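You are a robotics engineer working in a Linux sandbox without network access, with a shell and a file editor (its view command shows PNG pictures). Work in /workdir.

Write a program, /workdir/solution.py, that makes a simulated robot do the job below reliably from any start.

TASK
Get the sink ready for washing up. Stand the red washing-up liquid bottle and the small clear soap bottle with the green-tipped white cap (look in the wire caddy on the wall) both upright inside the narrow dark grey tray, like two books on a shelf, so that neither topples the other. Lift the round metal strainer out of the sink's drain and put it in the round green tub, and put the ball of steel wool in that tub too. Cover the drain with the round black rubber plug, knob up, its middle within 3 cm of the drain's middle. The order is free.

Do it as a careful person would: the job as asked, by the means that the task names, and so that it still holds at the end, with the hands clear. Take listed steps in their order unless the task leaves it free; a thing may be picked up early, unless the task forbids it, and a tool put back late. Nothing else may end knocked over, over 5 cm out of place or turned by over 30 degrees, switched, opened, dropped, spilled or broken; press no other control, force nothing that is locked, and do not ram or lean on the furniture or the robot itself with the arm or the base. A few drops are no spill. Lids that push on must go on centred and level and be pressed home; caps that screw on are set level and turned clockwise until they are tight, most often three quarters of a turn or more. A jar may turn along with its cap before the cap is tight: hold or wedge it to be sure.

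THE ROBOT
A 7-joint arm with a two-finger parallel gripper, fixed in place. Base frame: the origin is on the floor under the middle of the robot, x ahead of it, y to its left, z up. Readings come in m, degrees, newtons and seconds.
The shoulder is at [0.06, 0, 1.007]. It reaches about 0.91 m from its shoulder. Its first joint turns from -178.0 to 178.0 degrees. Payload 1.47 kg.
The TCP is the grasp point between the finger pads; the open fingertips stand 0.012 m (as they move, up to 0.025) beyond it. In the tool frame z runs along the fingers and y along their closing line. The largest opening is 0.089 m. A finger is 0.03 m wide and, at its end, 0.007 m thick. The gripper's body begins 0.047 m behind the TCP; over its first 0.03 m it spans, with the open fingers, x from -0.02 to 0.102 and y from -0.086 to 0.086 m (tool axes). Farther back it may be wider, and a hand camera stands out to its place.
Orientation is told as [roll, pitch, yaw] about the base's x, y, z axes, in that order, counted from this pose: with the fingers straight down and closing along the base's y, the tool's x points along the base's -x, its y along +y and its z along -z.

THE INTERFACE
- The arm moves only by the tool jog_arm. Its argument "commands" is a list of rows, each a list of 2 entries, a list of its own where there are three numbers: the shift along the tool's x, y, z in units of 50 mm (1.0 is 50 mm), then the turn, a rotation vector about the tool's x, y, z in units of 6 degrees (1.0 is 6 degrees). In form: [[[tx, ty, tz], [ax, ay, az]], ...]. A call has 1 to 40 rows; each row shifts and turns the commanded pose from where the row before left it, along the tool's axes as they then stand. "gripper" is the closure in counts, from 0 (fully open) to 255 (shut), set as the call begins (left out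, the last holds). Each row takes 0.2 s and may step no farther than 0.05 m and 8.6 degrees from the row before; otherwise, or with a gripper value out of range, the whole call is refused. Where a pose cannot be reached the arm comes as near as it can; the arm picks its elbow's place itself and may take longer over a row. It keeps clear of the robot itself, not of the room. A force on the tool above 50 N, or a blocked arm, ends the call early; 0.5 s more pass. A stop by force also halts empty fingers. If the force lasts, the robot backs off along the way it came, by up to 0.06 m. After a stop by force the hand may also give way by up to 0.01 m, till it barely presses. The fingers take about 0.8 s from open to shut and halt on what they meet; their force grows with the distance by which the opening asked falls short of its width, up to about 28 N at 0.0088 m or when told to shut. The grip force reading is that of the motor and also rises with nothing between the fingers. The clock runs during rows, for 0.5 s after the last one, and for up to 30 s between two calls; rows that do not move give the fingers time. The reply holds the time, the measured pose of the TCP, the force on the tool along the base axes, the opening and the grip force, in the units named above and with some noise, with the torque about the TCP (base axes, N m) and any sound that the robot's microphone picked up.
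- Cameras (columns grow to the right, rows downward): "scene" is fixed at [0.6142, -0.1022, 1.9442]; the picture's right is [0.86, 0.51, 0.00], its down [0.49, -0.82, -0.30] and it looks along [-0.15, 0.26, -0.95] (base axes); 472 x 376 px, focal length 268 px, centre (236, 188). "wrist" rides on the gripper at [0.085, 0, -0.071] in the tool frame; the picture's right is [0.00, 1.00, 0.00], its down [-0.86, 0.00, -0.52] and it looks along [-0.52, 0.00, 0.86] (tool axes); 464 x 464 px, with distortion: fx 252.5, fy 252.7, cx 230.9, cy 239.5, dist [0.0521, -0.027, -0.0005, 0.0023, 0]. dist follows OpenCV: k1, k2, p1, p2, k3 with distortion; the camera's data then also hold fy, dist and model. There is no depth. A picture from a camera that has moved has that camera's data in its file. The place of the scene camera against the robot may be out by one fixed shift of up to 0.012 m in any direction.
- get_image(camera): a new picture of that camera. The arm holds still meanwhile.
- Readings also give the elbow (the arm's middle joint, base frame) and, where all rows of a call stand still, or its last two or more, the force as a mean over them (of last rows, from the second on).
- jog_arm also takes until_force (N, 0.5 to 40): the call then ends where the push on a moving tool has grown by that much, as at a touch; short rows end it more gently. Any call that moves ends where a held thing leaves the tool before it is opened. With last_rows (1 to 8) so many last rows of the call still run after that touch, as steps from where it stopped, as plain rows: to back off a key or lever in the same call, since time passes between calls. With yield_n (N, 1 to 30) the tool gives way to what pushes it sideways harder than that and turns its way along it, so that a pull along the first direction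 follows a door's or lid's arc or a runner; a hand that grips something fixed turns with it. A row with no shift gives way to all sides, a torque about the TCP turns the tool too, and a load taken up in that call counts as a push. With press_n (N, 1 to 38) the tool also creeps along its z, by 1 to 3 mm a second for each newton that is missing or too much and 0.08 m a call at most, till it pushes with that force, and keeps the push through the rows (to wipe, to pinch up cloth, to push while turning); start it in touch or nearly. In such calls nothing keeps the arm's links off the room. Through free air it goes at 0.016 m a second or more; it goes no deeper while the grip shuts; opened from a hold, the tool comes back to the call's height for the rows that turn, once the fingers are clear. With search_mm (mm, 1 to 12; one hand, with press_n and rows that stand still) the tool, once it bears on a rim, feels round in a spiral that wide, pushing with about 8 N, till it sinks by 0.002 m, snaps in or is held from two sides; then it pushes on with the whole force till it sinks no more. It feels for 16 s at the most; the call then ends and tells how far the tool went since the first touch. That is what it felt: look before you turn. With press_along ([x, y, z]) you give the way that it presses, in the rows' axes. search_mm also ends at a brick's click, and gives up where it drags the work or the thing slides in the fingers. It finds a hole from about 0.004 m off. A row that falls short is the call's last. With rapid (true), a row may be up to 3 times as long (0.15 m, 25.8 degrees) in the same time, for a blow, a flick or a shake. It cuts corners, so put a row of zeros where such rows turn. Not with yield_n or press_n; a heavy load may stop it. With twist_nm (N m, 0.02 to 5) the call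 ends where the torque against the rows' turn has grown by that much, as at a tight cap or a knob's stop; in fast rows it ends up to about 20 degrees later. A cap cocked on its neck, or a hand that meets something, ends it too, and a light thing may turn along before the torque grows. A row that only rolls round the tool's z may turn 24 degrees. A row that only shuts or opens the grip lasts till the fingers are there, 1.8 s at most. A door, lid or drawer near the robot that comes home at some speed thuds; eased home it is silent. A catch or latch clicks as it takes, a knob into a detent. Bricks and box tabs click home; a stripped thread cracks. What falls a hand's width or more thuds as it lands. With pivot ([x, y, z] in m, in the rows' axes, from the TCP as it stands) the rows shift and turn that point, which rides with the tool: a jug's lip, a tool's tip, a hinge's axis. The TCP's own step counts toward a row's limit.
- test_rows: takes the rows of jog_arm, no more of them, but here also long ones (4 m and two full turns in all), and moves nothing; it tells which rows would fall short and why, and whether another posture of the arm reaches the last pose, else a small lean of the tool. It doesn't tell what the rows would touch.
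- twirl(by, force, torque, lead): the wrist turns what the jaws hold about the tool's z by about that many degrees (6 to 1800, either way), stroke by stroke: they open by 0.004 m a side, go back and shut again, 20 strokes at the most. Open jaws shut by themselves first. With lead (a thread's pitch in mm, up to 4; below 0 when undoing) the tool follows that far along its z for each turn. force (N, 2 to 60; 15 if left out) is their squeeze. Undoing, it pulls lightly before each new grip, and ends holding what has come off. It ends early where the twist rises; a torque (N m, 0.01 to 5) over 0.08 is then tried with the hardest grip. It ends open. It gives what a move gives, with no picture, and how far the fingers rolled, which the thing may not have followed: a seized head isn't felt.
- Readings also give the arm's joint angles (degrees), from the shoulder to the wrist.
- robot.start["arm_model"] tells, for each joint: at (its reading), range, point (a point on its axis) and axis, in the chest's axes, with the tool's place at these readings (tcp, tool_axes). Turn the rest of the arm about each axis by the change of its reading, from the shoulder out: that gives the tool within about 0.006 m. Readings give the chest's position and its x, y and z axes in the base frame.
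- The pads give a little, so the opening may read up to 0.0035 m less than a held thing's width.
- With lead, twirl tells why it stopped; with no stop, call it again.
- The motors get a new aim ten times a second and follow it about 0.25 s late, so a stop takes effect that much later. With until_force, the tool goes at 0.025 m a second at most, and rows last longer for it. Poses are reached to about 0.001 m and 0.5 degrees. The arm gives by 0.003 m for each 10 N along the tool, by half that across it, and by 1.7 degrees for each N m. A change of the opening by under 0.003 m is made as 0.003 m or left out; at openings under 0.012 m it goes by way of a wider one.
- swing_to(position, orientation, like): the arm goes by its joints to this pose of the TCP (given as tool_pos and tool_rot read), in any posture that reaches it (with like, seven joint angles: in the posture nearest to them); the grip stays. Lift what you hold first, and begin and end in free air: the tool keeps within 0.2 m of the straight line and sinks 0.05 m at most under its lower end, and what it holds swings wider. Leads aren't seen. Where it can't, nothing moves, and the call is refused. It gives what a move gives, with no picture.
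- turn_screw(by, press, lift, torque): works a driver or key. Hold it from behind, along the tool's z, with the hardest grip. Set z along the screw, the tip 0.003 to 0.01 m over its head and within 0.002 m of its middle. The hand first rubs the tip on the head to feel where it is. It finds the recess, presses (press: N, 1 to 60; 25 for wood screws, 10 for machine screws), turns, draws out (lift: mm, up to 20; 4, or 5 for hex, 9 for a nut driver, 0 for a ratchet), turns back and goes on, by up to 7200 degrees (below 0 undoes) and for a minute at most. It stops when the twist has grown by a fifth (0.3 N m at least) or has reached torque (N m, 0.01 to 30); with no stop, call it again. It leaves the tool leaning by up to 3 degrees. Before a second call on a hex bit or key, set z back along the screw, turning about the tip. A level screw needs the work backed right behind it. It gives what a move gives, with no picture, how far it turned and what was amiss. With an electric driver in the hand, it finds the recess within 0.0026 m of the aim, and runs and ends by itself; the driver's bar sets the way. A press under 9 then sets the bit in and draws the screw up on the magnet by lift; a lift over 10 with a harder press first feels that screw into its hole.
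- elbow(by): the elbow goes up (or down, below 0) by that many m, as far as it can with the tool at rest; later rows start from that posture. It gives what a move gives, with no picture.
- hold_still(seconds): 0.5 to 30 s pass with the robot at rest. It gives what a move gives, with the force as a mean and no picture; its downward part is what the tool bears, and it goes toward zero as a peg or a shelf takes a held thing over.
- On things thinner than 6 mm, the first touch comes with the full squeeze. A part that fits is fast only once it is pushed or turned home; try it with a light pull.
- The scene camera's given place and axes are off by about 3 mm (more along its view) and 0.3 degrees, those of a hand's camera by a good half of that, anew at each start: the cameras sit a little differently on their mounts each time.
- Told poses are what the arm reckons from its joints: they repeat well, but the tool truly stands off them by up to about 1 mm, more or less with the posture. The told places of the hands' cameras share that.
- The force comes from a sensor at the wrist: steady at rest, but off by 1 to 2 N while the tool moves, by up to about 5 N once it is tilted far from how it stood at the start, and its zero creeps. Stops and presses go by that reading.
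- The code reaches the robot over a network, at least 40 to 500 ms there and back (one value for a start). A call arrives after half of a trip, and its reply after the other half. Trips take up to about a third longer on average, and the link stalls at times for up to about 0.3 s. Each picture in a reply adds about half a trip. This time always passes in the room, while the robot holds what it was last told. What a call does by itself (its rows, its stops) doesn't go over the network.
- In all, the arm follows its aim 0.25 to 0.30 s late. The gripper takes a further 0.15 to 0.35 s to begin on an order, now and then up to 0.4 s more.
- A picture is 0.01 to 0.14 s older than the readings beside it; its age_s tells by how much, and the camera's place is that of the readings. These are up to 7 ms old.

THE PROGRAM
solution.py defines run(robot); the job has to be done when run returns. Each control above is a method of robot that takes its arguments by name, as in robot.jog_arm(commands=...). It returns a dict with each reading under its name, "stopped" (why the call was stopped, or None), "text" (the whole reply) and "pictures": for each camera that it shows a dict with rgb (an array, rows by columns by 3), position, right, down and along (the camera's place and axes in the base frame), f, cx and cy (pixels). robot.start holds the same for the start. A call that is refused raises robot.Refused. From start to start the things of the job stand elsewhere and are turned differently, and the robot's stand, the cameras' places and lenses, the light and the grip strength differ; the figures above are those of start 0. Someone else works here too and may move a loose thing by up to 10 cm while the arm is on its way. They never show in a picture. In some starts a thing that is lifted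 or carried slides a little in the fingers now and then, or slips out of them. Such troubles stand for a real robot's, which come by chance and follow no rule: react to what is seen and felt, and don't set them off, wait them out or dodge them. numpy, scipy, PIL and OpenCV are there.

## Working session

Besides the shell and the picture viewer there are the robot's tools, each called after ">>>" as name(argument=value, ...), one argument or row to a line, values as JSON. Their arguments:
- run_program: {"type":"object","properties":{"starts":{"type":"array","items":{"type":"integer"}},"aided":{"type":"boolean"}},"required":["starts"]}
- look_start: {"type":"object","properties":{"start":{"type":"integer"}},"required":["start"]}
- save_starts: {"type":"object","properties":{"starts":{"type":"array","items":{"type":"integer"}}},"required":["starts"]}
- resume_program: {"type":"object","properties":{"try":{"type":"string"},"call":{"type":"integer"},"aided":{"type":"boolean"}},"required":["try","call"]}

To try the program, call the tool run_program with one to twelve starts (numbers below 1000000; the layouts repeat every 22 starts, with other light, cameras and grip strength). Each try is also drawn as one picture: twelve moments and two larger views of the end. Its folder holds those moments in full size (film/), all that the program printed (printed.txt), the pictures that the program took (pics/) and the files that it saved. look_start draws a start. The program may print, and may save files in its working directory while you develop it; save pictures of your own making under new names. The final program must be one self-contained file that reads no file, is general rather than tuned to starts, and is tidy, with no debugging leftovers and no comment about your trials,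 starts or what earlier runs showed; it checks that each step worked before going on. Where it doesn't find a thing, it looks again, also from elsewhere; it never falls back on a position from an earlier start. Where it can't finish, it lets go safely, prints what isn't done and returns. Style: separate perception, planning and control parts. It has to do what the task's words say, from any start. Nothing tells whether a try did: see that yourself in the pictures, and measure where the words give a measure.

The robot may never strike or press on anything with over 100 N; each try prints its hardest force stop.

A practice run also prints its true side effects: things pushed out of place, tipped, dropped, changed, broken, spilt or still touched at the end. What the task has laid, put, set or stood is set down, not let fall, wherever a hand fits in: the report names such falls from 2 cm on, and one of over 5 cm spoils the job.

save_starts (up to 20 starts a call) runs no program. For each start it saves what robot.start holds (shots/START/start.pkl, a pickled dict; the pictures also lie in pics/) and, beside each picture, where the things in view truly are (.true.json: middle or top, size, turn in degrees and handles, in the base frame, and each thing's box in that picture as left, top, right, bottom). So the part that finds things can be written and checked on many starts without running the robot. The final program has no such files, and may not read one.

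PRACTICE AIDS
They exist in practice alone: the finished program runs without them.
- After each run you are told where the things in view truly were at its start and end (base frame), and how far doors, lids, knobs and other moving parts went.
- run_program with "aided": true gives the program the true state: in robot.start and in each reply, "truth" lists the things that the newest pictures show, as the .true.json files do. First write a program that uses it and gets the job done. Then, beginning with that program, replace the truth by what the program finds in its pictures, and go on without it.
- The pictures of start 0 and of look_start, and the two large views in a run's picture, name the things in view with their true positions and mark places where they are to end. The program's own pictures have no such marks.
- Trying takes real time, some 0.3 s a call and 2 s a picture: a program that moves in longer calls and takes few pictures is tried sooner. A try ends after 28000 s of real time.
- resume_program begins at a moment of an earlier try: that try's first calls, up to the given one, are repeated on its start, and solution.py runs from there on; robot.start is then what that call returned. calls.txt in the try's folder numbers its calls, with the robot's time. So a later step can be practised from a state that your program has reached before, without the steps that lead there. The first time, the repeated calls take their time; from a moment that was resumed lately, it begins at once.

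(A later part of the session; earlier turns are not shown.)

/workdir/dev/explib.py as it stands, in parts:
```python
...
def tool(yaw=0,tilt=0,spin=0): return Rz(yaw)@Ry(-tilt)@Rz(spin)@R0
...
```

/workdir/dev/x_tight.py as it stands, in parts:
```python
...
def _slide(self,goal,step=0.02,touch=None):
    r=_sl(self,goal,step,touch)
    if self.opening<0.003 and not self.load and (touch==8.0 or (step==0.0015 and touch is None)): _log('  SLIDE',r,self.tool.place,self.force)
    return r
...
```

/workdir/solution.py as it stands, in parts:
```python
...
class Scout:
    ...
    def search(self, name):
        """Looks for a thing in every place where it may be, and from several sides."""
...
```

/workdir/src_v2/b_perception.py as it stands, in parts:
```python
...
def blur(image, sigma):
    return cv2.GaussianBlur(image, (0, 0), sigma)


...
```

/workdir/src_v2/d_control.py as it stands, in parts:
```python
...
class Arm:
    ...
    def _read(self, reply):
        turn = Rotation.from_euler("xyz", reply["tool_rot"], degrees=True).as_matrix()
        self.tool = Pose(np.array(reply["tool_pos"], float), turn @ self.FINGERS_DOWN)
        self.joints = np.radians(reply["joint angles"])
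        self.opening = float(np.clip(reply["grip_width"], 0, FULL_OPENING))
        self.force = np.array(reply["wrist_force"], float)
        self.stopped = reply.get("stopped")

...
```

View /workdir/runs/032_start55/film.png

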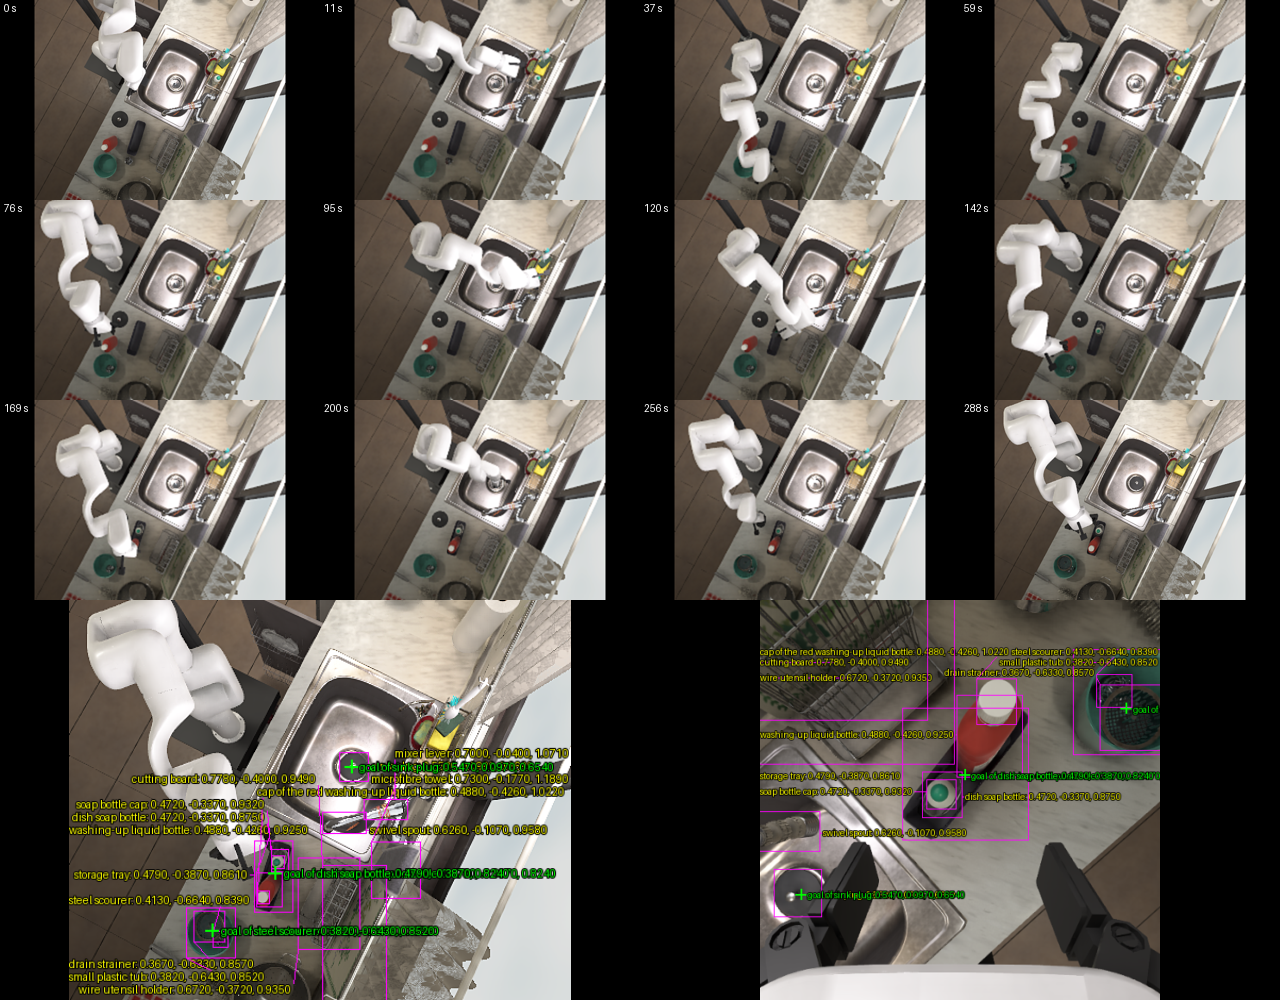

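```bash
cd /workdir; python3 - <<'E'
import ast,collections,re
src=open('solution.py').read(); t=ast.parse(src)
defs=[];uses=collections.Counter()
for n in ast.walk(t):
    if isinstance(n,(ast.FunctionDef,ast.ClassDef)): defs.append(n.name)
    elif isinstance(n,ast.Name):
        if isinstance(n.ctx,ast.Store): defs.append(n.id)
        else: uses[n.id]+=1
    elif isinstance(n,ast.Attribute):
        if isinstance(n.ctx,ast.Store): defs.append(n.attr)
        else: uses[n.attr]+=1
    elif isinstance(n,ast.alias): defs.append(n.asname or n.name)
print('unused',sorted({d for d in defs if not uses[d] and not d.startswith('__')}))
for f in ast.walk(t):
    if isinstance(f,ast.FunctionDef):
        loads={n.id for n in ast.walk(f) if isinstance(n,ast.Name) and isinstance(n.ctx,ast.Load)}
        st={n.id for n in ast.walk(f) if isinstance(n,ast.Name) and isinstance(n.ctx,ast.Store)}|{a.arg for a in f.args.args}
        u=st-loads-{'_','self','cls'}
        if u: print(f.name,u)
print([l for l in src.splitlines() if re.search(r'open\(|pickle|truth|print\(|trial|start \d|run \d',l)])
E
sed -n 1,330p src/b_perception.py
```

```text
unused ['_', 'force']
['            print(f"Stopped: {trouble}.")', '            print(f"Not done: {self.STEPS[name]} ({self.troubles.get(name, \'not seen in its place\')}).")']
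# ======================================================================================
# Perception
# ======================================================================================

def blur(image, sigma):
    return cv2.GaussianBlur(image, (0, 0), sigma)


def lookup(image, pixels):
    """Bilinear values of an image at pixels of any array shape; NaN outside it."""
    flat = np.asarray(pixels, np.float32).reshape(-1, 2)
    rows = -(-len(flat) // 1024)
    grid = np.resize(flat, (max(rows, 1), 1024, 2)) if len(flat) else np.zeros((1, 1, 2), np.float32)
    values = cv2.remap(image, grid, None, cv2.INTER_LINEAR, borderMode=cv2.BORDER_CONSTANT,
                       borderValue=np.nan)
    return values.ravel()[:len(flat)].reshape(np.shape(pixels)[:-1])


def white_balanced(rgb):
    """A picture without its colour cast; most of the kitchen is grey."""
    levels = np.log(rgb[::4, ::4].reshape(-1, 3) + 6)
    tints = (levels - levels.mean(axis=1, keepdims=True))[(levels.min(axis=1) > 3.7) & (levels.max(axis=1) < 5.5)]
    cast = np.zeros(3)
    for spread in (0.25, 0.12):
        greys = tints[np.linalg.norm(tints - cast, axis=1) < spread]
        cast = np.median(greys, axis=0) if len(greys) > 100 else cast
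    return (rgb * np.exp(-cast)).astype(np.float32)


class View:
    """A picture with its camera; parts that the hand or other things cover can be hidden."""

    def __init__(self, picture):
        self.rgb = white_balanced(np.asarray(picture["rgb"], np.float32))
        self.eye = np.array(picture["position"], float)
        self.axes = Rotation.from_matrix(
            np.array([picture["right"], picture["down"], picture["along"]]).T).as_matrix()
        self.focal = np.array([picture["f"], picture.get("fy", picture["f"])], float)
        self.centre = np.array([picture["cx"], picture["cy"]], float)
        self.distortion = np.array(picture.get("dist", np.zeros(5)), float)
        self.hidden = np.zeros(self.rgb.shape[:2], np.uint8)
        self._cues = {}

    def project(self, points):
        seen = (np.asarray(points, float) - self.eye) @ self.axes
        depth = np.maximum(seen[..., 2], 1e-3)
        x, y = seen[..., 0] / depth, seen[..., 1] / depth
        k1, k2, p1, p2, k3 = self.distortion
        r = np.minimum(x * x + y * y, 2.0)
        gain = 1 + r * (k1 + r * (k2 + r * k3))
        xc, yc = np.clip(x, -1.5, 1.5), np.clip(y, -1.5, 1.5)
        bent = np.stack([x * gain + 2 * p1 * xc * yc + p2 * (r + 2 * xc * xc),
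                         y * gain + p1 * (r + 2 * yc * yc) + 2 * p2 * xc * yc], axis=-1)
        return np.clip(bent * self.focal + self.centre, -8000, 8000)

    def ray(self, pixel):
        matrix = np.array([[self.focal[0], 0, self.centre[0]], [0, self.focal[1], self.centre[1]],
                           [0, 0, 1]])
        x, y = cv2.undistortPoints(np.array([[pixel]], float), matrix, self.distortion).ravel()
        return unit(self.axes @ [x, y, 1.0])

    def on_level(self, pixel, z):
        ray = self.ray(pixel)
        return self.eye + ray * (z - self.eye[2]) / min(ray[2], -1e-3)

    def pixel_size(self, point):
        return max(float((point - self.eye) @ self.axes[:, 2]), 0.02) / self.focal[0]

    def hide(self, points, margin=3):
        hull = cv2.convexHull(np.round(self.project(points)).astype(np.int32))
        cv2.fillConvexPoly(self.hidden, hull, 1)
        cv2.polylines(self.hidden, [hull], True, 1, 2 * margin)

    def hide_hand(self, tool, opening):
        gap, tip = opening / 2, fingertip(opening)
        for side in (-1, 1):
            finger = [(gap, tip), (gap + 0.008, tip), (gap, tip - 0.045), (gap + 0.016, tip - 0.045)]
            links = [(gap, tip - 0.035), (gap + 0.022, tip - 0.035), (0.01, -0.055),
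                     (gap / 2 + 0.064, -0.048)]
            for corners, half in ((finger, 0.016), (links, 0.02)):
                self.hide(tool.outer([(x, side * y, z) for y, z in corners for x in (-half, half)]))
        self.hide(tool.outer(list(product((-0.03, 0.023), (-0.05, 0.05), (-0.046, -0.07)))))

    def without(self, points):
        """The same view, with one more body hidden."""
        other = copy(self)
        other.hidden = self.hidden.copy()
        other.hide(points, margin=2)
        return other

    def share_seen(self, points):
        return float(np.mean(lookup(self.hidden.astype(np.float32), self.project(points)) < 0.5))

    def cue(self, name):
        """An image that is high on things of one look, and NaN where the view is hidden."""
        if name not in self._cues:
            self._cues[name] = self._make_cue(name).astype(np.float32)
        return np.where(self.hidden > 0, np.float32(np.nan), self._cues[name])

    def _make_cue(self, name):
        r, g, b = np.moveaxis(blur(self.rgb, 0.6) + 6, -1, 0)
        grey = np.log((r + g + b) / 3)
        if name == "wiry":
            rough = np.sqrt(blur((grey - blur(grey, 2.0)) ** 2, 1.5))
            return 3 * rough - blur(grey, 1.2)
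        return {"grey": lambda: grey,
                "dark": lambda: -grey,
                "slate": lambda: 5 * np.clip(blur(np.log(b / g), 0.8), -0.15, 0.2) - grey,
                "white": lambda: np.log(np.minimum(np.minimum(r, g), b)),
                "red": lambda: (r - np.maximum(g, b)) / (r + g),
                "green": lambda: (g - r) / (r + g)}[name]()

    def plan(self, name, frame, rectangle, z, step):
        """A cue as seen from straight above on one level, indexed [y, x] in the frame's axes."""
        x, y = np.meshgrid(np.arange(rectangle[0], rectangle[1], step),
                           np.arange(rectangle[2], rectangle[3], step))
        points = frame.outer(np.stack([x, y, np.full_like(x, z - frame.place[2])], axis=-1))
        return lookup(self.cue(name), self.project(points))


@dataclass(frozen=True)
class Sighting:
    pose: Pose
    support: float      # share of the visible outline that lies on a fitting edge
    visible: float      # share of the outline that is in view

    @property
    def merit(self):
        return self.support * min(1.0, 0.4 + self.visible)


def outline(view, shape, pose, count=90):
    """Points of a shape's outline in a view (in the shape's frame) and their outward normals."""
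    pixels = view.project(pose.outer(shape.points))
    corners = cv2.convexHull(pixels.astype(np.float32), returnPoints=False).ravel()
    corners = np.append(corners, corners[0])
    sides = np.diff(pixels[corners], axis=0)
    run = np.concatenate([[0], np.cumsum(np.linalg.norm(sides, axis=1))])
    stations = (np.arange(count) + 0.5) * run[-1] / count
    side = np.clip(np.searchsorted(run, stations) - 1, 0, len(sides) - 1)
    share = (stations - run[side]) / np.maximum(run[side + 1] - run[side], 1e-9)
    a, b = shape.points[corners[side]], shape.points[corners[side + 1]]
    depth_a, depth_b = ((pose.outer(p) - view.eye) @ view.axes[:, 2] for p in (a, b))
    share = share * depth_a / (share * depth_a + (1 - share) * depth_b + 1e-12)
    normals = unit(np.c_[sides[side, 1], -sides[side, 0]])
    inward = np.sum((pixels[corners[side]] - pixels.mean(axis=0)) * normals, axis=1) < 0
    return a + share[:, None] * (b - a), np.where(inward[:, None], -normals, normals)


def nearest_edges(image, pixels, normals, reach, contrast, either_way=False):
    """Along each normal, where the cue falls best: the offsets, the drops, and what is in view."""
    offsets = np.arange(-np.ceil(reach) - 1.5, np.ceil(reach) + 1.75, 0.5)
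    profile = lookup(image, pixels[:, None] + offsets[None, :, None] * normals[:, None])
    drop = profile[:, :-6] - profile[:, 6:]
    drop = np.abs(drop) if either_way else drop
    offsets = offsets[3:-3]
    visible = np.isfinite(drop[:, len(offsets) // 2])
    drop = np.nan_to_num(drop)
    best = np.argmax(np.minimum(drop, 2 * contrast + 0.2 * drop)
                     * (1 - 0.4 * (offsets / offsets[-1]) ** 2), axis=1)
    best = np.clip(best, 1, len(offsets) - 2)
    before, peak, after = (drop[np.arange(len(drop)), best + k] for k in (-1, 0, 1))
    fine = np.clip(0.5 * (before - after) / np.minimum(before - 2 * peak + after, -1e-6), -1, 1)
    return offsets[best] + 0.5 * fine, peak, visible


def nudged(pose, change, pivot):
    """A pose turned about a point by change[3:] and shifted by change[:3], all in its own axes."""
    turn = Rotation.from_rotvec(change[3:]).as_matrix()
    return pose @ Pose(pivot - turn @ pivot + change[:3], turn)


STANDING = np.array([0.03, 0.03, 0, 0, 0, 0.5])
HANGING = np.array([0.003, 0.003, 0.003, 0.05, 0.05, 0.2])
LYING = np.array([0.03, 0, 0.03, 0, 0.5, 0])
SLANTING = np.array([0.03, 0.03, 0.03, 0.5, 0.5, 0])


def fit_edges(parts, pose, freedom=STANDING, reaches=(0.014, 0.008, 0.004, 0.002, 0.002),
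              pivot=(0, 0, 0)):
    """Moves a pose until the model's lines lie on the pictures' edges.

    Each part is (view, cue, contrast, lines, either_way); lines(view, pose) gives points in the
    model's frame and their normals in the picture. `freedom` holds the expected spread of the
    shift and of the turn; 0 keeps one fixed.
    """
    free = np.flatnonzero(freedom)
    moved = np.zeros(len(free))
    images = [view.cue(cue) for view, cue, *_ in parts]
    support = visible = 0.0
    for reach in reaches:
        slopes, misses, weights, seen, scales = [], [], [], [], []
        for image, (view, _, contrast, lines, either_way) in zip(images, parts):
            points, normals = lines(view, pose)
            pixels = view.project(pose.outer(points))
            span = np.clip(reach / view.pixel_size(pose.outer(points.mean(axis=0))), 2.5, 30)
            miss, drop, in_view = nearest_edges(image, pixels, normals, span, contrast, either_way)
            slopes.append(np.stack([
                np.sum((view.project(nudged(pose, 1e-4 * np.eye(6)[k], pivot).outer(points))
                        - pixels) * normals, axis=1) / 1e-4 for k in free], axis=1))
            misses.append(miss)
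            weights.append(np.clip(2 * drop / contrast - 0.7, 0, 1) * in_view)
            seen.append(in_view)
            scales.append(np.full(len(miss), max(0.25 * span, 0.8)))
        slope, miss, weight, seen, scale = map(np.concatenate, (slopes, misses, weights, seen, scales))
        prior, change = np.diag(9 / freedom[free] ** 2), np.zeros(len(free))
        for _ in range(5):
            trust = weight / (1 + ((miss - slope @ change) / scale) ** 2) ** 2
            change = np.linalg.solve(slope.T @ (slope * trust[:, None]) + prior,
                                     slope.T @ (trust * miss) - prior @ moved)
        moved += change
        step = np.zeros(6)
        step[free] = change
        pose = nudged(pose, step, pivot)
        on_edge = weight * (np.abs(miss - slope @ change) < 1.8)
        support, visible = on_edge.sum() / max(seen.sum(), 1), seen.mean()
    return Sighting(pose, float(support), float(visible))


def shape_parts(views, shape):
    return [(view, shape.cue, shape.contrast, lambda v, p: outline(v, shape, p), False)
            for view in views]


def likely_poses(view, shape, room, rectangle, z, count=3):
    """The best places in a rectangle for a shape that stands at height z, from a coarse search."""
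    step, pad = 0.004, 0.3
    area = np.array(rectangle) + [-pad, pad, -pad, pad]
    plan = view.plan(shape.cue, room, area, z, step)
    eye = room.inner(view.eye)
    grid = 0.005 if shape.half[0] < 0.03 else 0.008
    spots = np.stack(np.meshgrid(np.arange(rectangle[0], rectangle[1], grid),
                                 np.arange(rectangle[2], rectangle[3], grid)), axis=-1).reshape(-1, 2)
    zoom = (eye[2] - z) / np.maximum(eye[2] - z - shape.sections[:, 0], 0.03)
    turns = 1 if shape.is_round else int(np.pi * shape.half[0] / 0.015)
    found = []
    for yaw in np.arange(turns) * np.pi / turns:
        rings = (shape.rings[:, ::2] @ about_z(yaw).T)[..., :2]
        normals = shape.normals[::2] @ about_z(yaw)[:2, :2].T
        shadows = eye[:2] + (spots[:, None, None] + rings - eye[:2]) * zoom[:, None, None]
        outermost = np.argmax(np.sum(shadows * normals, axis=-1), axis=1)
        rim = np.take_along_axis(shadows, outermost[:, None, :, None], axis=1)[:, 0]
        inside, outside = (lookup(plan, (rim + d * normals - area[::2]) / step) for d in (-0.008, 0.008))
        drop = np.clip((inside - outside) / shape.contrast, -1.5, 1.5)
        score = np.nansum(drop, axis=1) / np.maximum(np.isfinite(drop).sum(axis=1), 0.7 * len(normals))
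        found += [(score[k], spots[k], yaw) for k in np.argsort(-score)[:60]]
    chosen = []
    for score, spot, yaw in sorted(found, key=lambda item: -item[0]):
        if score > 0.3 and len(chosen) < count and all(apart(spot, s) > 0.025 for s, _ in chosen):
            chosen.append((spot, yaw))
    return [room @ Pose.level(*spot, z, yaw) for spot, yaw in chosen]


def sink_lines():
    """Points and normals of the sink's rim and the counter's front edge, about the drain."""
    x0, x1, y0, y1 = SINK_RIM
    edges = [((x0, y0), (x0, y1)), ((x1, y0), (x1, 0.1)), ((x0, y0), (x1, y0)), ((x0, y1), (x1, y1)),
             ((WORKTOP[0], -0.6), (WORKTOP[0], 0.4))]
    points, normals = [], []
    for a, b in np.array(edges):
        along = np.linspace(a, b, int(np.linalg.norm(b - a) / 0.012))[1:-1]
        points.append(np.c_[along, np.full(len(along), COUNTER_Z + 0.001)])
        normals.append(np.tile(unit(np.array([(b - a)[1], (a - b)[0], 0])), (len(along), 1)))
    return np.vstack(points), np.vstack(normals)


def fit_room(views, room, reaches):
    points, normals = sink_lines()

    def lines(view, pose):
        tangent = (view.project(pose.outer(points + 0.002 * np.cross(UP, normals)))
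                   - view.project(pose.outer(points)))
        return points, unit(np.c_[tangent[:, 1], -tangent[:, 0]])

    return fit_edges([(view, "grey", 0.12, lines, True) for view in views], room, reaches=reaches)


def find_room(view):
    """The kitchen's frame (under the drain, x to the wall), from the sink's edges in one view."""
    step, area = 0.005, (-0.9, 1.7, -1.5, 1.5)
    plan = view.plan("grey", Pose(np.zeros(3)), area, COUNTER_Z, step)
    gy, gx = np.gradient(blur(plan, 0.8))
    slope = np.nan_to_num(gx + 1j * gy)
    grain = slope ** 2 / (np.abs(slope) ** 2 + 0.03 ** 2)
    spectrum = np.fft.fft2(blur(grain.real, 1.0) + 1j * blur(grain.imag, 1.0))
    points, normals = sink_lines()
    turn = np.linspace(0, 2 * np.pi, 120, endpoint=False)
    ring = np.c_[np.cos(turn), np.sin(turn)]
    ring /= (np.abs(ring) ** 6).sum(axis=1, keepdims=True) ** (1 / 6)
    middle, half = np.reshape(BASIN, (2, 2)).mean(axis=1), np.diff(np.reshape(BASIN, (2, 2))).ravel() / 2
    points = np.vstack([points[:, :2], middle + ring * half])
    normals = np.vstack([normals[:, :2], unit(ring ** 5 / half)])
    found = []
    for yaw in np.arange(-100, 101, 2) * DEG:
        cells = np.round(points @ about_z(yaw)[:2, :2].T / step).astype(int)
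        pattern = np.zeros(plan.shape, complex)
        np.add.at(pattern, (cells[:, 1], cells[:, 0]), (normals @ [1, 1j] * np.exp(1j * yaw)) ** 2)
        score = np.fft.ifft2(spectrum * np.conj(np.fft.fft2(pattern))).real / len(points)
        row, column = np.unravel_index(np.argmax(score), score.shape)
        found.append((score[row, column], area[0] + column * step, area[2] + row * step, yaw))
    _, x, y, yaw = max(found)
    return fit_room([view], Pose.level(x, y, 0, yaw), (0.01, 0.006, 0.004))


def solidity(view, shape, pose):
    """How evenly the cue fills an outline, times how free of it the surroundings are."""
    points, normals = outline(view, shape, pose, 48)
    rim = view.project(pose.outer(points))
    middle, image = rim.mean(axis=0), view.cue(shape.cue)
    pixel = view.pixel_size(pose.place)
    shares = (0.8, 0.87, 0.93) if shape is SHAPES["tub"] else (0.3, 0.55, 0.8)
    inside = lookup(image, [middle + share * (rim - middle) for share in shares])
    outside = lookup(image, [rim + normals * (2 + gap / pixel) for gap in (0.004, 0.011, 0.018)])
    inside, outside = inside[np.isfinite(inside)], outside[np.isfinite(outside)]
    if min(len(inside), len(outside)) < 12:
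        return 0.0
    high, low = np.median(inside), np.median(outside)
    split = low + min(0.5 * (high - low), 1.2 * shape.contrast)
    return float(np.clip((high - low) / shape.contrast, 0, 1)
                 * np.mean(inside > split) * np.mean(outside < split))


def plug_likeness(view, pose):
    """How plain a disc of the plug's size is, given that a bright knob stands on its middle."""
    grey, rim = view.cue("grey"), SHAPES["plug"].rings[-1]
    face = lookup(grey, view.project(pose.outer([rim * [k, k, 1] for k in np.arange(0.5, 0.9, 0.075)])))
    knob = lookup(grey, view.project(pose.outer([rim * [k, k, 0] + 0.024 * UP for k in (0.03, 0.07, 0.11)])))
    spread = np.ptp(face, axis=0)
    spread, knob = spread[np.isfinite(spread)], knob[np.isfinite(knob)]
    if min(len(spread), len(knob)) < 12:
```

```bash
cd /workdir; sed -n 331,670p src/b_perception.py
```

```text
        return 0.0
    return float(np.mean(spread < 0.3) * (np.percentile(knob, 90) > np.nanmedian(face) + 0.3))


def wool_likeness(view, pose):
    """How much a spot looks like a dark ball full of glints, in calm surroundings."""
    ticks = np.arange(-0.05, 0.05, 0.001)
    radius = np.hypot(*np.meshgrid(ticks, ticks))
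    plan = np.exp(view.plan("grey", Pose(pose.place), (-0.05, 0.05) * 2, pose.place[2] + 0.018, 0.001))
    seen = np.isfinite(plan)
    ball, ring = seen & (radius < 0.019), seen & (radius > 0.034) & (radius < 0.046)
    if min(ball.sum(), ring.sum()) < 700:
        return 0.0
    light = np.median(plan[ring])
    plan = np.nan_to_num(plan / light)
    glints = plan - cv2.morphologyEx(plan, cv2.MORPH_OPEN, np.ones((9, 9), np.uint8)) > 0.13
    near_glint = cv2.dilate(glints.astype(np.uint8), np.ones((7, 7), np.uint8))
    darker = np.clip((0.95 - np.percentile(plan[ball], 25)) / 0.2, 0, 1)
    return float(near_glint[ball].mean() ** 2 * darker * (1 - near_glint[ring].mean()) ** 0.5)


def fit_shape(view, shape, pose):
    """Fits a standing shape near a pose; the merit also tells how well its inside looks right.

    The height floats during the fit, as the camera may be a little nearer or farther than told.
    """
    fit = fit_edges(shape_parts([view], shape), pose, STANDING + [0, 0, 0.005, 0, 0, 0])
    if shape is SHAPES["wool"]:
        support = min(fit.support / 0.55, 1) * wool_likeness(view, fit.pose)
    elif shape is SHAPES["plug"]:
        stands_out = solidity(view, shape, fit.pose) ** 0.7 if pose.place[2] > COUNTER_Z - 0.05 else 0.0
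        support = fit.support * max(stands_out, plug_likeness(view, fit.pose))
    else:
        support = fit.support * solidity(view, shape, fit.pose) ** 0.7
    return Sighting(Pose(at_height(fit.pose.place, pose.place[2]), fit.pose.axes), support, fit.visible)


def fit_red(view, pose, freedom=STANDING, reaches=(0.012, 0.006, 0.003, 0.002, 0.002)):
    """Fits the red bottle's body and its white cap together."""
    sighting = Sighting(pose, 0.0, 0.0)
    for stage in (reaches[:2], reaches[2:]):
        body = view.without(sighting.pose.outer(RED_CAP.points * [1.2, 1.2, 1]))
        parts = shape_parts([body], SHAPES["red"]) + [(
            view, "white", RED_CAP.contrast, lambda v, p: outline(v, RED_CAP, p, 36), False)]
        sighting = fit_edges(parts, sighting.pose, freedom, stage, pivot=(0, 0, 0.196))
    return sighting


def find_red(view, guesses):
    """Sightings of the red bottle standing near some poses, each tried at several turns."""
    return [fit_red(view, Pose(pose.place, about_z(turn) @ pose.axes))
            for pose in guesses for turn in np.arange(3) * np.pi / 3]


def red_hang(view, expected, doubted):
    """The pose of the held red bottle: the expected one, unless it is doubted or plainly wrong."""
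    seen = fit_red(view, expected, HANGING)
    differs = (apart(seen.pose.place, expected.place) > 0.014
               or abs(wrap(seen.pose.yaw - expected.yaw)) > 12 * DEG)
    return seen.pose if seen.support > 0.5 and (doubted or differs) else expected


def green_spots(view):
    """Middles and radii (pixels) of the compact green spots in a view."""
    green = np.nan_to_num(view.cue("green")) > 0.17
    green = cv2.morphologyEx(green.astype(np.uint8), cv2.MORPH_OPEN, np.ones((3, 3), np.uint8))
    spots = []
    for contour in cv2.findContours(green, cv2.RETR_EXTERNAL, cv2.CHAIN_APPROX_NONE)[0]:
        middle, radius = cv2.minEnclosingCircle(contour)
        if radius > 2 and cv2.contourArea(contour) > 0.4 * np.pi * radius ** 2:
            spots.append((np.array(middle), radius))
    return spots


def find_soap(view, room, rectangle, z):
    """Sightings of the soap bottle standing at height z, by its green tip on a white cap."""
    sightings = []
    for middle, radius in green_spots(view):
        tip = view.on_level(middle, z + 0.117)
        if within(room.inner(tip), rectangle, 0.02) and 0.007 < radius * view.pixel_size(tip) < 0.016:
            sighting = fit_edges(shape_parts([view], SOAP_TIP), Pose(at_height(tip, z)),
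                                 STANDING * [1, 1, 0, 0, 0, 0], (0.004, 0.002, 0.002))
            collar = sighting.pose.outer(SOAP_CAP.rings[1] * [0.95, 0.95, 1])
            collar = view.project(collar[np.argsort(np.linalg.norm(collar - view.eye, axis=1))[:12]])
            tint = np.abs(lookup(view.cue("green"), collar)) + np.maximum(lookup(view.cue("red"), collar), 0)
            sightings.append(replace(sighting, support=sighting.support * np.mean(~(tint > 0.15))))
    return sightings


def soap_yaw(views, place):
    """The turn at which the standing soap bottle's faint outline shows best in the views."""
    yaws = np.arange(0, 180, 4) * DEG
    scores = np.zeros(len(yaws))
    for view in views:
        view = view.without(Pose(place).outer(SOAP_CAP.points))
        grey = view.cue("grey")
        for k, yaw in enumerate(yaws):
            pose = Pose(place, about_z(yaw))
            points, normals = outline(view, SHAPES["soap"], pose)
            pixels = view.project(pose.outer(points))
            along = normals[:, ::-1] * [1, -1]
            across, lengthwise = (
                np.stack([lookup(grey, pixels + (d + 1) * way) - lookup(grey, pixels + (d - 1) * way)
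                          for d in (-1.5, 0, 1.5)]) for way in (normals, along))
            grain = (across ** 2 - lengthwise ** 2) / (across ** 2 + lengthwise ** 2 + 0.05 ** 2)
            if np.isfinite(grain).any():
                scores[k] += np.nanmean(grain)
    return yaws[np.argmax(scores)]


def fit_lying_soap(views, pose, freedom=LYING):
    """Fits the lying soap bottle near a pose; its outline may be lighter or darker than the floor."""
    body, cap = SHAPES["soap"], SOAP_CAP
    for stage in ((0.012, 0.007), (0.004, 0.002, 0.002)):
        parts = [(view, "green", SOAP_TIP.contrast, lambda v, p: outline(v, SOAP_TIP, p, 24), False) for view in views]
        for view in views:
            masked = view.without(pose.outer(np.vstack([cap.rings[0], body.rings[-1]])))
            parts += [(masked, "grey", 0.14, lambda v, p: outline(v, body, p), True),
                      (masked, "white", 0.2, lambda v, p: outline(v, cap, p, 30), True)]
        sighting = fit_edges(parts, pose, freedom, stage, pivot=MARKS["soap"] * UP)
        pose = sighting.pose
    return sighting


def fit_lying(view, name, pose):
    return fit_red(view, pose, LYING) if name == "red" else fit_lying_soap([view], pose)


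def find_lying(view, name, room, rectangle, z):
    """Sightings of a bottle lying on the level z, tried every way round on each patch of its colour."""
    cue, level, least, most = ("red", 0.22, 0.06, 0.13) if name == "red" else ("green", 0.15, 0.003, 0.016)
    step, area = 0.0015, np.array(rectangle) + [-0.1, 0.1, -0.1, 0.1]
    coloured = np.nan_to_num(view.plan(cue, room, area, z + SHAPES[name].half[1], step)) > level
    sightings = []
    for patch in cv2.findContours(coloured.astype(np.uint8), cv2.RETR_EXTERNAL, cv2.CHAIN_APPROX_NONE)[0]:
        middle, radius = cv2.minEnclosingCircle(patch)
        spot = area[::2] + step * np.array(middle)
        if least < step * radius < most and within(spot, rectangle, 0.03):
            sightings += [fit_lying(view, name, laid(name, room.outer([*spot, z]), bearing))
                          for bearing in np.arange(0, 360, 10) * DEG]
    return sightings


def slanting_soap(views, pose):
    """The sighting, from several views, of the soap bottle that the first view shows lying at a pose.

    Either of its ends may dip, as into the drain.
    """
    pixel, floor = views[0].project(pose.outer(MARKS["soap"] * UP)), footing("soap", pose)[2]
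    sightings = []
    for bearing, pitch in product(np.arange(0, 360, 15) * DEG, np.radians([-35, -12, 5, 35])):
        tip, axes = views[0].on_level(pixel, floor + 0.013 + 0.07 * np.sin(pitch)), lying_axes(bearing, pitch)
        sightings.append(fit_lying_soap(views, Pose(tip - MARKS["soap"] * axes[:, 2], axes), SLANTING))
    return max(sightings, key=lambda sighting: sighting.merit)


def find_rings(view, guess, radii, reach):
    """The common middle of rings on the level of `guess`, and how clearly they show (0 to 1)."""
    step, half = 0.001, reach + radii[1] + 0.012
    plan = view.plan("grey", Pose(at_height(guess, 0)), (-half, half, -half, half), guess[2], step)
    turn = np.linspace(0, 2 * np.pi, 40, endpoint=False)
    ways = np.c_[np.cos(turn), np.sin(turn)]
    middle = np.zeros(2)
    for grid, span in ((0.0025, reach), (0.0007, 0.004)):
        gy, gx = np.gradient(blur(plan, 0.5 + 0.4 * grid / step))
        strength = np.sqrt(gx ** 2 + gy ** 2 + 0.03 ** 2)
        ticks = np.arange(-span, span + grid / 2, grid)
        middles = middle + np.stack(np.meshgrid(ticks, ticks), axis=-1).reshape(-1, 2)
        spokes = np.arange(*radii, 0.5 * grid + 0.0005)[:, None, None] * ways
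        cells = (middles[:, None, None] + spokes + half) / step
        radial = lookup(gx / strength, cells) * ways[:, 0] + lookup(gy / strength, cells) * ways[:, 1]
        share = np.nansum(radial, axis=2) / np.maximum(np.isfinite(radial).sum(axis=2), 26)
        scores = np.mean(share ** 4, axis=1) ** 0.25
        middle = middles[np.argmax(scores)]
    return guess + [*middle, 0], float(scores.max())


def mesh_share(view, middle, radius=0.028):
    """The share of a level disc that shows a fine pattern, as of holes or wire, not just edges."""
    ticks = np.arange(-radius - 0.005, radius + 0.005, 0.001)
    plan = view.plan("grey", Pose(at_height(middle, 0)), (ticks[0], ticks[-1] + 0.0005) * 2, middle[2], 0.001)
    disc = np.isfinite(plan) & (np.hypot(*np.meshgrid(ticks, ticks)) < radius)
    if disc.sum() < 0.35 * np.pi * (radius / 0.001) ** 2:
        return 0.0
    gy, gx = np.nan_to_num(np.gradient(blur(plan, 0.7)))
    xx, xy, yy = (blur(product, 2.5) for product in (gx * gx, gx * gy, gy * gy))
    mean, lopsided = (xx + yy) / 2, np.hypot((xx - yy) / 2, xy)
    return float(np.mean(((mean - lopsided > 0.013 ** 2) & (lopsided < 0.8 * mean))[disc]))


def find_strainer(view, room, rectangle, z):
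    """Sightings of the strainer with its foot at height z, by its round flange and its mesh."""
    corner, size = np.array(rectangle[::2]), np.subtract(rectangle[1::2], rectangle[::2])
    counts = np.ceil(size / 0.07).astype(int)
    plain = 0.5 if counts.max() == 1 else 0.62      # a wide search meets more look-alikes
    sightings = []
    for patch in np.ndindex(*counts):
        guess = room.outer([*(corner + np.add(patch, 0.5) * size / counts), z + 0.025])
        middle, clarity = find_rings(view, guess, (0.039, 0.051), max(size / counts) / 2)
        support = min(1.0, clarity / plain) ** 2 * mesh_share(view, at_height(middle, z + 0.003))
        if apart(room.inner(middle), COLANDER) > 0.16 and (z < BASIN_Z or apart(middle, room.place) > 0.03):
            sightings.append(Sighting(Pose(at_height(middle, z)), support, 1.0))
    return sightings


def tub_contents(view, tub):
    """The middle and the width of all that isn't green inside the tub."""
    step, reach, z = 0.001, 0.08, TUB_FLOOR_Z + 0.02
    plan = view.plan("green", Pose(at_height(tub.place, 0)), (-reach, reach) * 2, z, step)
    x, y = np.meshgrid(*[np.arange(-reach, reach, step)] * 2)
    eye = view.eye - tub.place
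    share = (eye[2] - SHAPES["tub"].height) / (view.eye[2] - z)
    inside = np.hypot(eye[0] + share * (x - eye[0]), eye[1] + share * (y - eye[1])) < 0.069
    inside &= (np.hypot(x, y) < 0.07) & np.isfinite(plan)
    if inside.sum() < 1000:
        return tub.place, 0.0
    odd = inside & (plan < 0.5 * np.percentile(plan[inside], 80))
    odd = cv2.morphologyEx(odd.astype(np.uint8), cv2.MORPH_OPEN, np.ones((3, 3), np.uint8))
    if odd.sum() < 100:
        return tub.place, 0.0
    hull = cv2.convexHull(cv2.findNonZero(odd))
    middle = np.array(cv2.minEnclosingCircle(hull)[0]) * step - reach
    return tub.place + [*middle, 0], 2 * step * np.sqrt(cv2.contourArea(hull) / np.pi)


def find_thing(view, name, room, rectangle, z, expected=None):
    """The best sighting of a thing on the level z within a rectangle, or None.

    A bottle may stand or lie there, unless one of the two is expected.
    """
    if expected and expected.lies:
        sightings = [fit_lying(view, name, expected)]
    elif name == "soap":
        sightings = find_soap(view, room, rectangle, z)
    elif name == "strainer":
        sightings = find_strainer(view, room, rectangle, z)
    else:
        shape = SHAPES[name]
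        guesses = likely_poses(view, shape, room, rectangle, z) + ([expected] if expected else [])
        sightings = find_red(view, guesses) if name == "red" else [fit_shape(view, shape, g) for g in guesses]
    if name in CAPS and expected is None and np.isclose(z, (COUNTER_Z, BASIN_Z)).any():
        sightings += find_lying(view, name, room, rectangle, z)
    return max((sighting for sighting in sightings if room.inner(sighting.pose.place)[1] > WORKTOP[2]),
               key=lambda sighting: sighting.merit - 0.1 * sighting.pose.lies, default=None)


class Scene:
    """What is known of the kitchen: its frame, and where each loose thing was last."""

    SURE = {"tray": 0.38, "tub": 0.33, "plug": 0.45, "red": 0.45, "wool": 0.45, "soap": 0.45, "strainer": 0.5}
    WIDTH_IN_TUB = {"wool": 0.032, "strainer": 0.07}

    def __init__(self):
        self.room, self.things = None, {}
        self.lost = set(SHAPES)     # these have to be seen before their poses are trusted

    def around(self, point, reach):
        x, y, _ = self.room.inner(point)
        return x - reach, x + reach, y - reach, y + reach

    def contents(self, holder):
        return [name for name in HOLDERS if HOLDERS[name] == holder and {name, holder} <= set(self.things)
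                and stands_in(holder, self.things[holder], self.things[name].place)]

    def is_done(self, name):
        if name in self.lost:
            return False
        if name == "plug":
            return apart(self.things[name].place, self.room.place) < 0.02
        return name in self.contents(HOLDERS[name])

    def note(self, name, pose):
        for inside in self.contents(name):
            self.things[inside] = self.things[inside].shifted(pose.place - self.things[name].place)
        self.things[name] = pose
        self.lost.discard(name)

    def expect(self, name, pose):
        """Notes that a thing was let go at a pose: it should rest on whatever is under it."""
        foot = footing(name, pose)
        spot, z = self.room.inner(foot), COUNTER_Z
        if within(spot, CADDY):
            z = CADDY_Z
        elif apart(spot, (0, 0)) < 0.03 and name not in CAPS:
            z = STRAINER_SEAT_Z if name == "strainer" else DRAIN_Z
        elif within(spot, BASIN):
            z = BASIN_Z
        for holder, floor in (("tray", TRAY_FLOOR_Z), ("tub", TUB_FLOOR_Z)):
            if holder in self.things and stands_in(holder, self.things[holder], foot):
                z = floor
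        foot = at_height(foot, z)
        lies = name in CAPS and pose.lies
        self.things[name] = laid(name, foot, pose.bearing) if lies else Pose(foot, about_z(pose.yaw))
        self.lost.add(name)

    def spot(self, view, name, rectangle, z, expected=None):
        """Looks for a thing within a rectangle, and notes its pose if it is there."""
        confusing = () if name in CAPS else SHAPES if name == "strainer" and np.isclose(z, COUNTER_Z) else CAPS
        for other in set(confusing) & set(self.things) - {name}:
            view = view.without(self.things[other].outer(bulk(other)))
        if np.isclose(z, TUB_FLOOR_Z) and name in self.WIDTH_IN_TUB:
            middle, width = tub_contents(view, self.things["tub"])
            pose, seen = Pose(at_height(middle, z)), width > self.WIDTH_IN_TUB[name]
        else:
            sighting = find_thing(view, name, self.room, rectangle, z, expected)
            pose, seen = sighting and sighting.pose, sighting and sighting.merit > self.SURE[name]
        if seen:
            before = self.things.get(name, pose)
            turn_unseen = name == "soap" and not (pose.lies or before.lies)
            self.note(name, replace(pose, axes=before.axes) if turn_unseen else pose)
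        return bool(seen)

    def last_spot(self, name, reach):
        """A rectangle about the place where a thing was last, and the height of its floor."""
        foot = footing(name, self.things[name])
        return self.around(foot, reach), foot[2]

    def confirm(self, view, name):
        """Looks for a thing where it was last."""
        return self.spot(view, name, *self.last_spot(name, 0.02), self.things[name])

    def refresh(self, view, name):
        """Looks for a thing where it was last, and then further round."""
        return self.confirm(view, name) or self.spot(view, name, *self.last_spot(name, 0.12))

    def haunts(self, name):
        """Where a thing may be: rectangles and their heights, the likeliest first."""
        haunts = [self.last_spot(name, 0.11)] if name in self.things else []
        if name == "soap":
            haunts.append((CADDY, CADDY_Z))
        if name == "strainer":
            haunts.append((self.around(self.room.place, 0.02), STRAINER_SEAT_Z))
        x0, x1, y0, y1 = WORKTOP
        haunts += [((x0, x1, y, y + 0.36), COUNTER_Z) for y in (y1 - 0.36, y0)]
        if HOLDERS.get(name) == "tub" and "tub" in self.things and not self.is_done("strainer"):
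            haunts.append((self.around(self.things["tub"].place, 0.045), TUB_FLOOR_Z))
        haunts += [(BASIN_FLOOR, BASIN_Z)] * (name in HOLDERS)
        return sorted(haunts, key=lambda haunt: abs(haunt[1] - haunts[0][1]) > 0.05)
```

```bash
cd /workdir; python3 - <<'E'
p='src/d_control.py'; s=open(p).read()
s=s.replace('''        self.force = np.array(reply["wrist_force"], float)\n''',''); open(p,'w').write(s)
p='src/b_perception.py'; s=open(p).read()
s=s.replace("(blur(product, 2.5) for product in (gx * gx","(blur(term, 2.5) for term in (gx * gx"); open(p,'w').write(s)
p='dev/x_tight.py'; s=open(p).read()
s=s.replace(",self.tool.place,self.force)",",self.tool.place)"); open(p,'w').write(s)
E
grep -n "\.force" src/*.py dev/hook.py; ./build.sh; rm -rf src_v2; cp -r src src_v2; md5sum solution.py
```

```text
78c252222153f0d60e8653bf0b7797a5  solution.py
```

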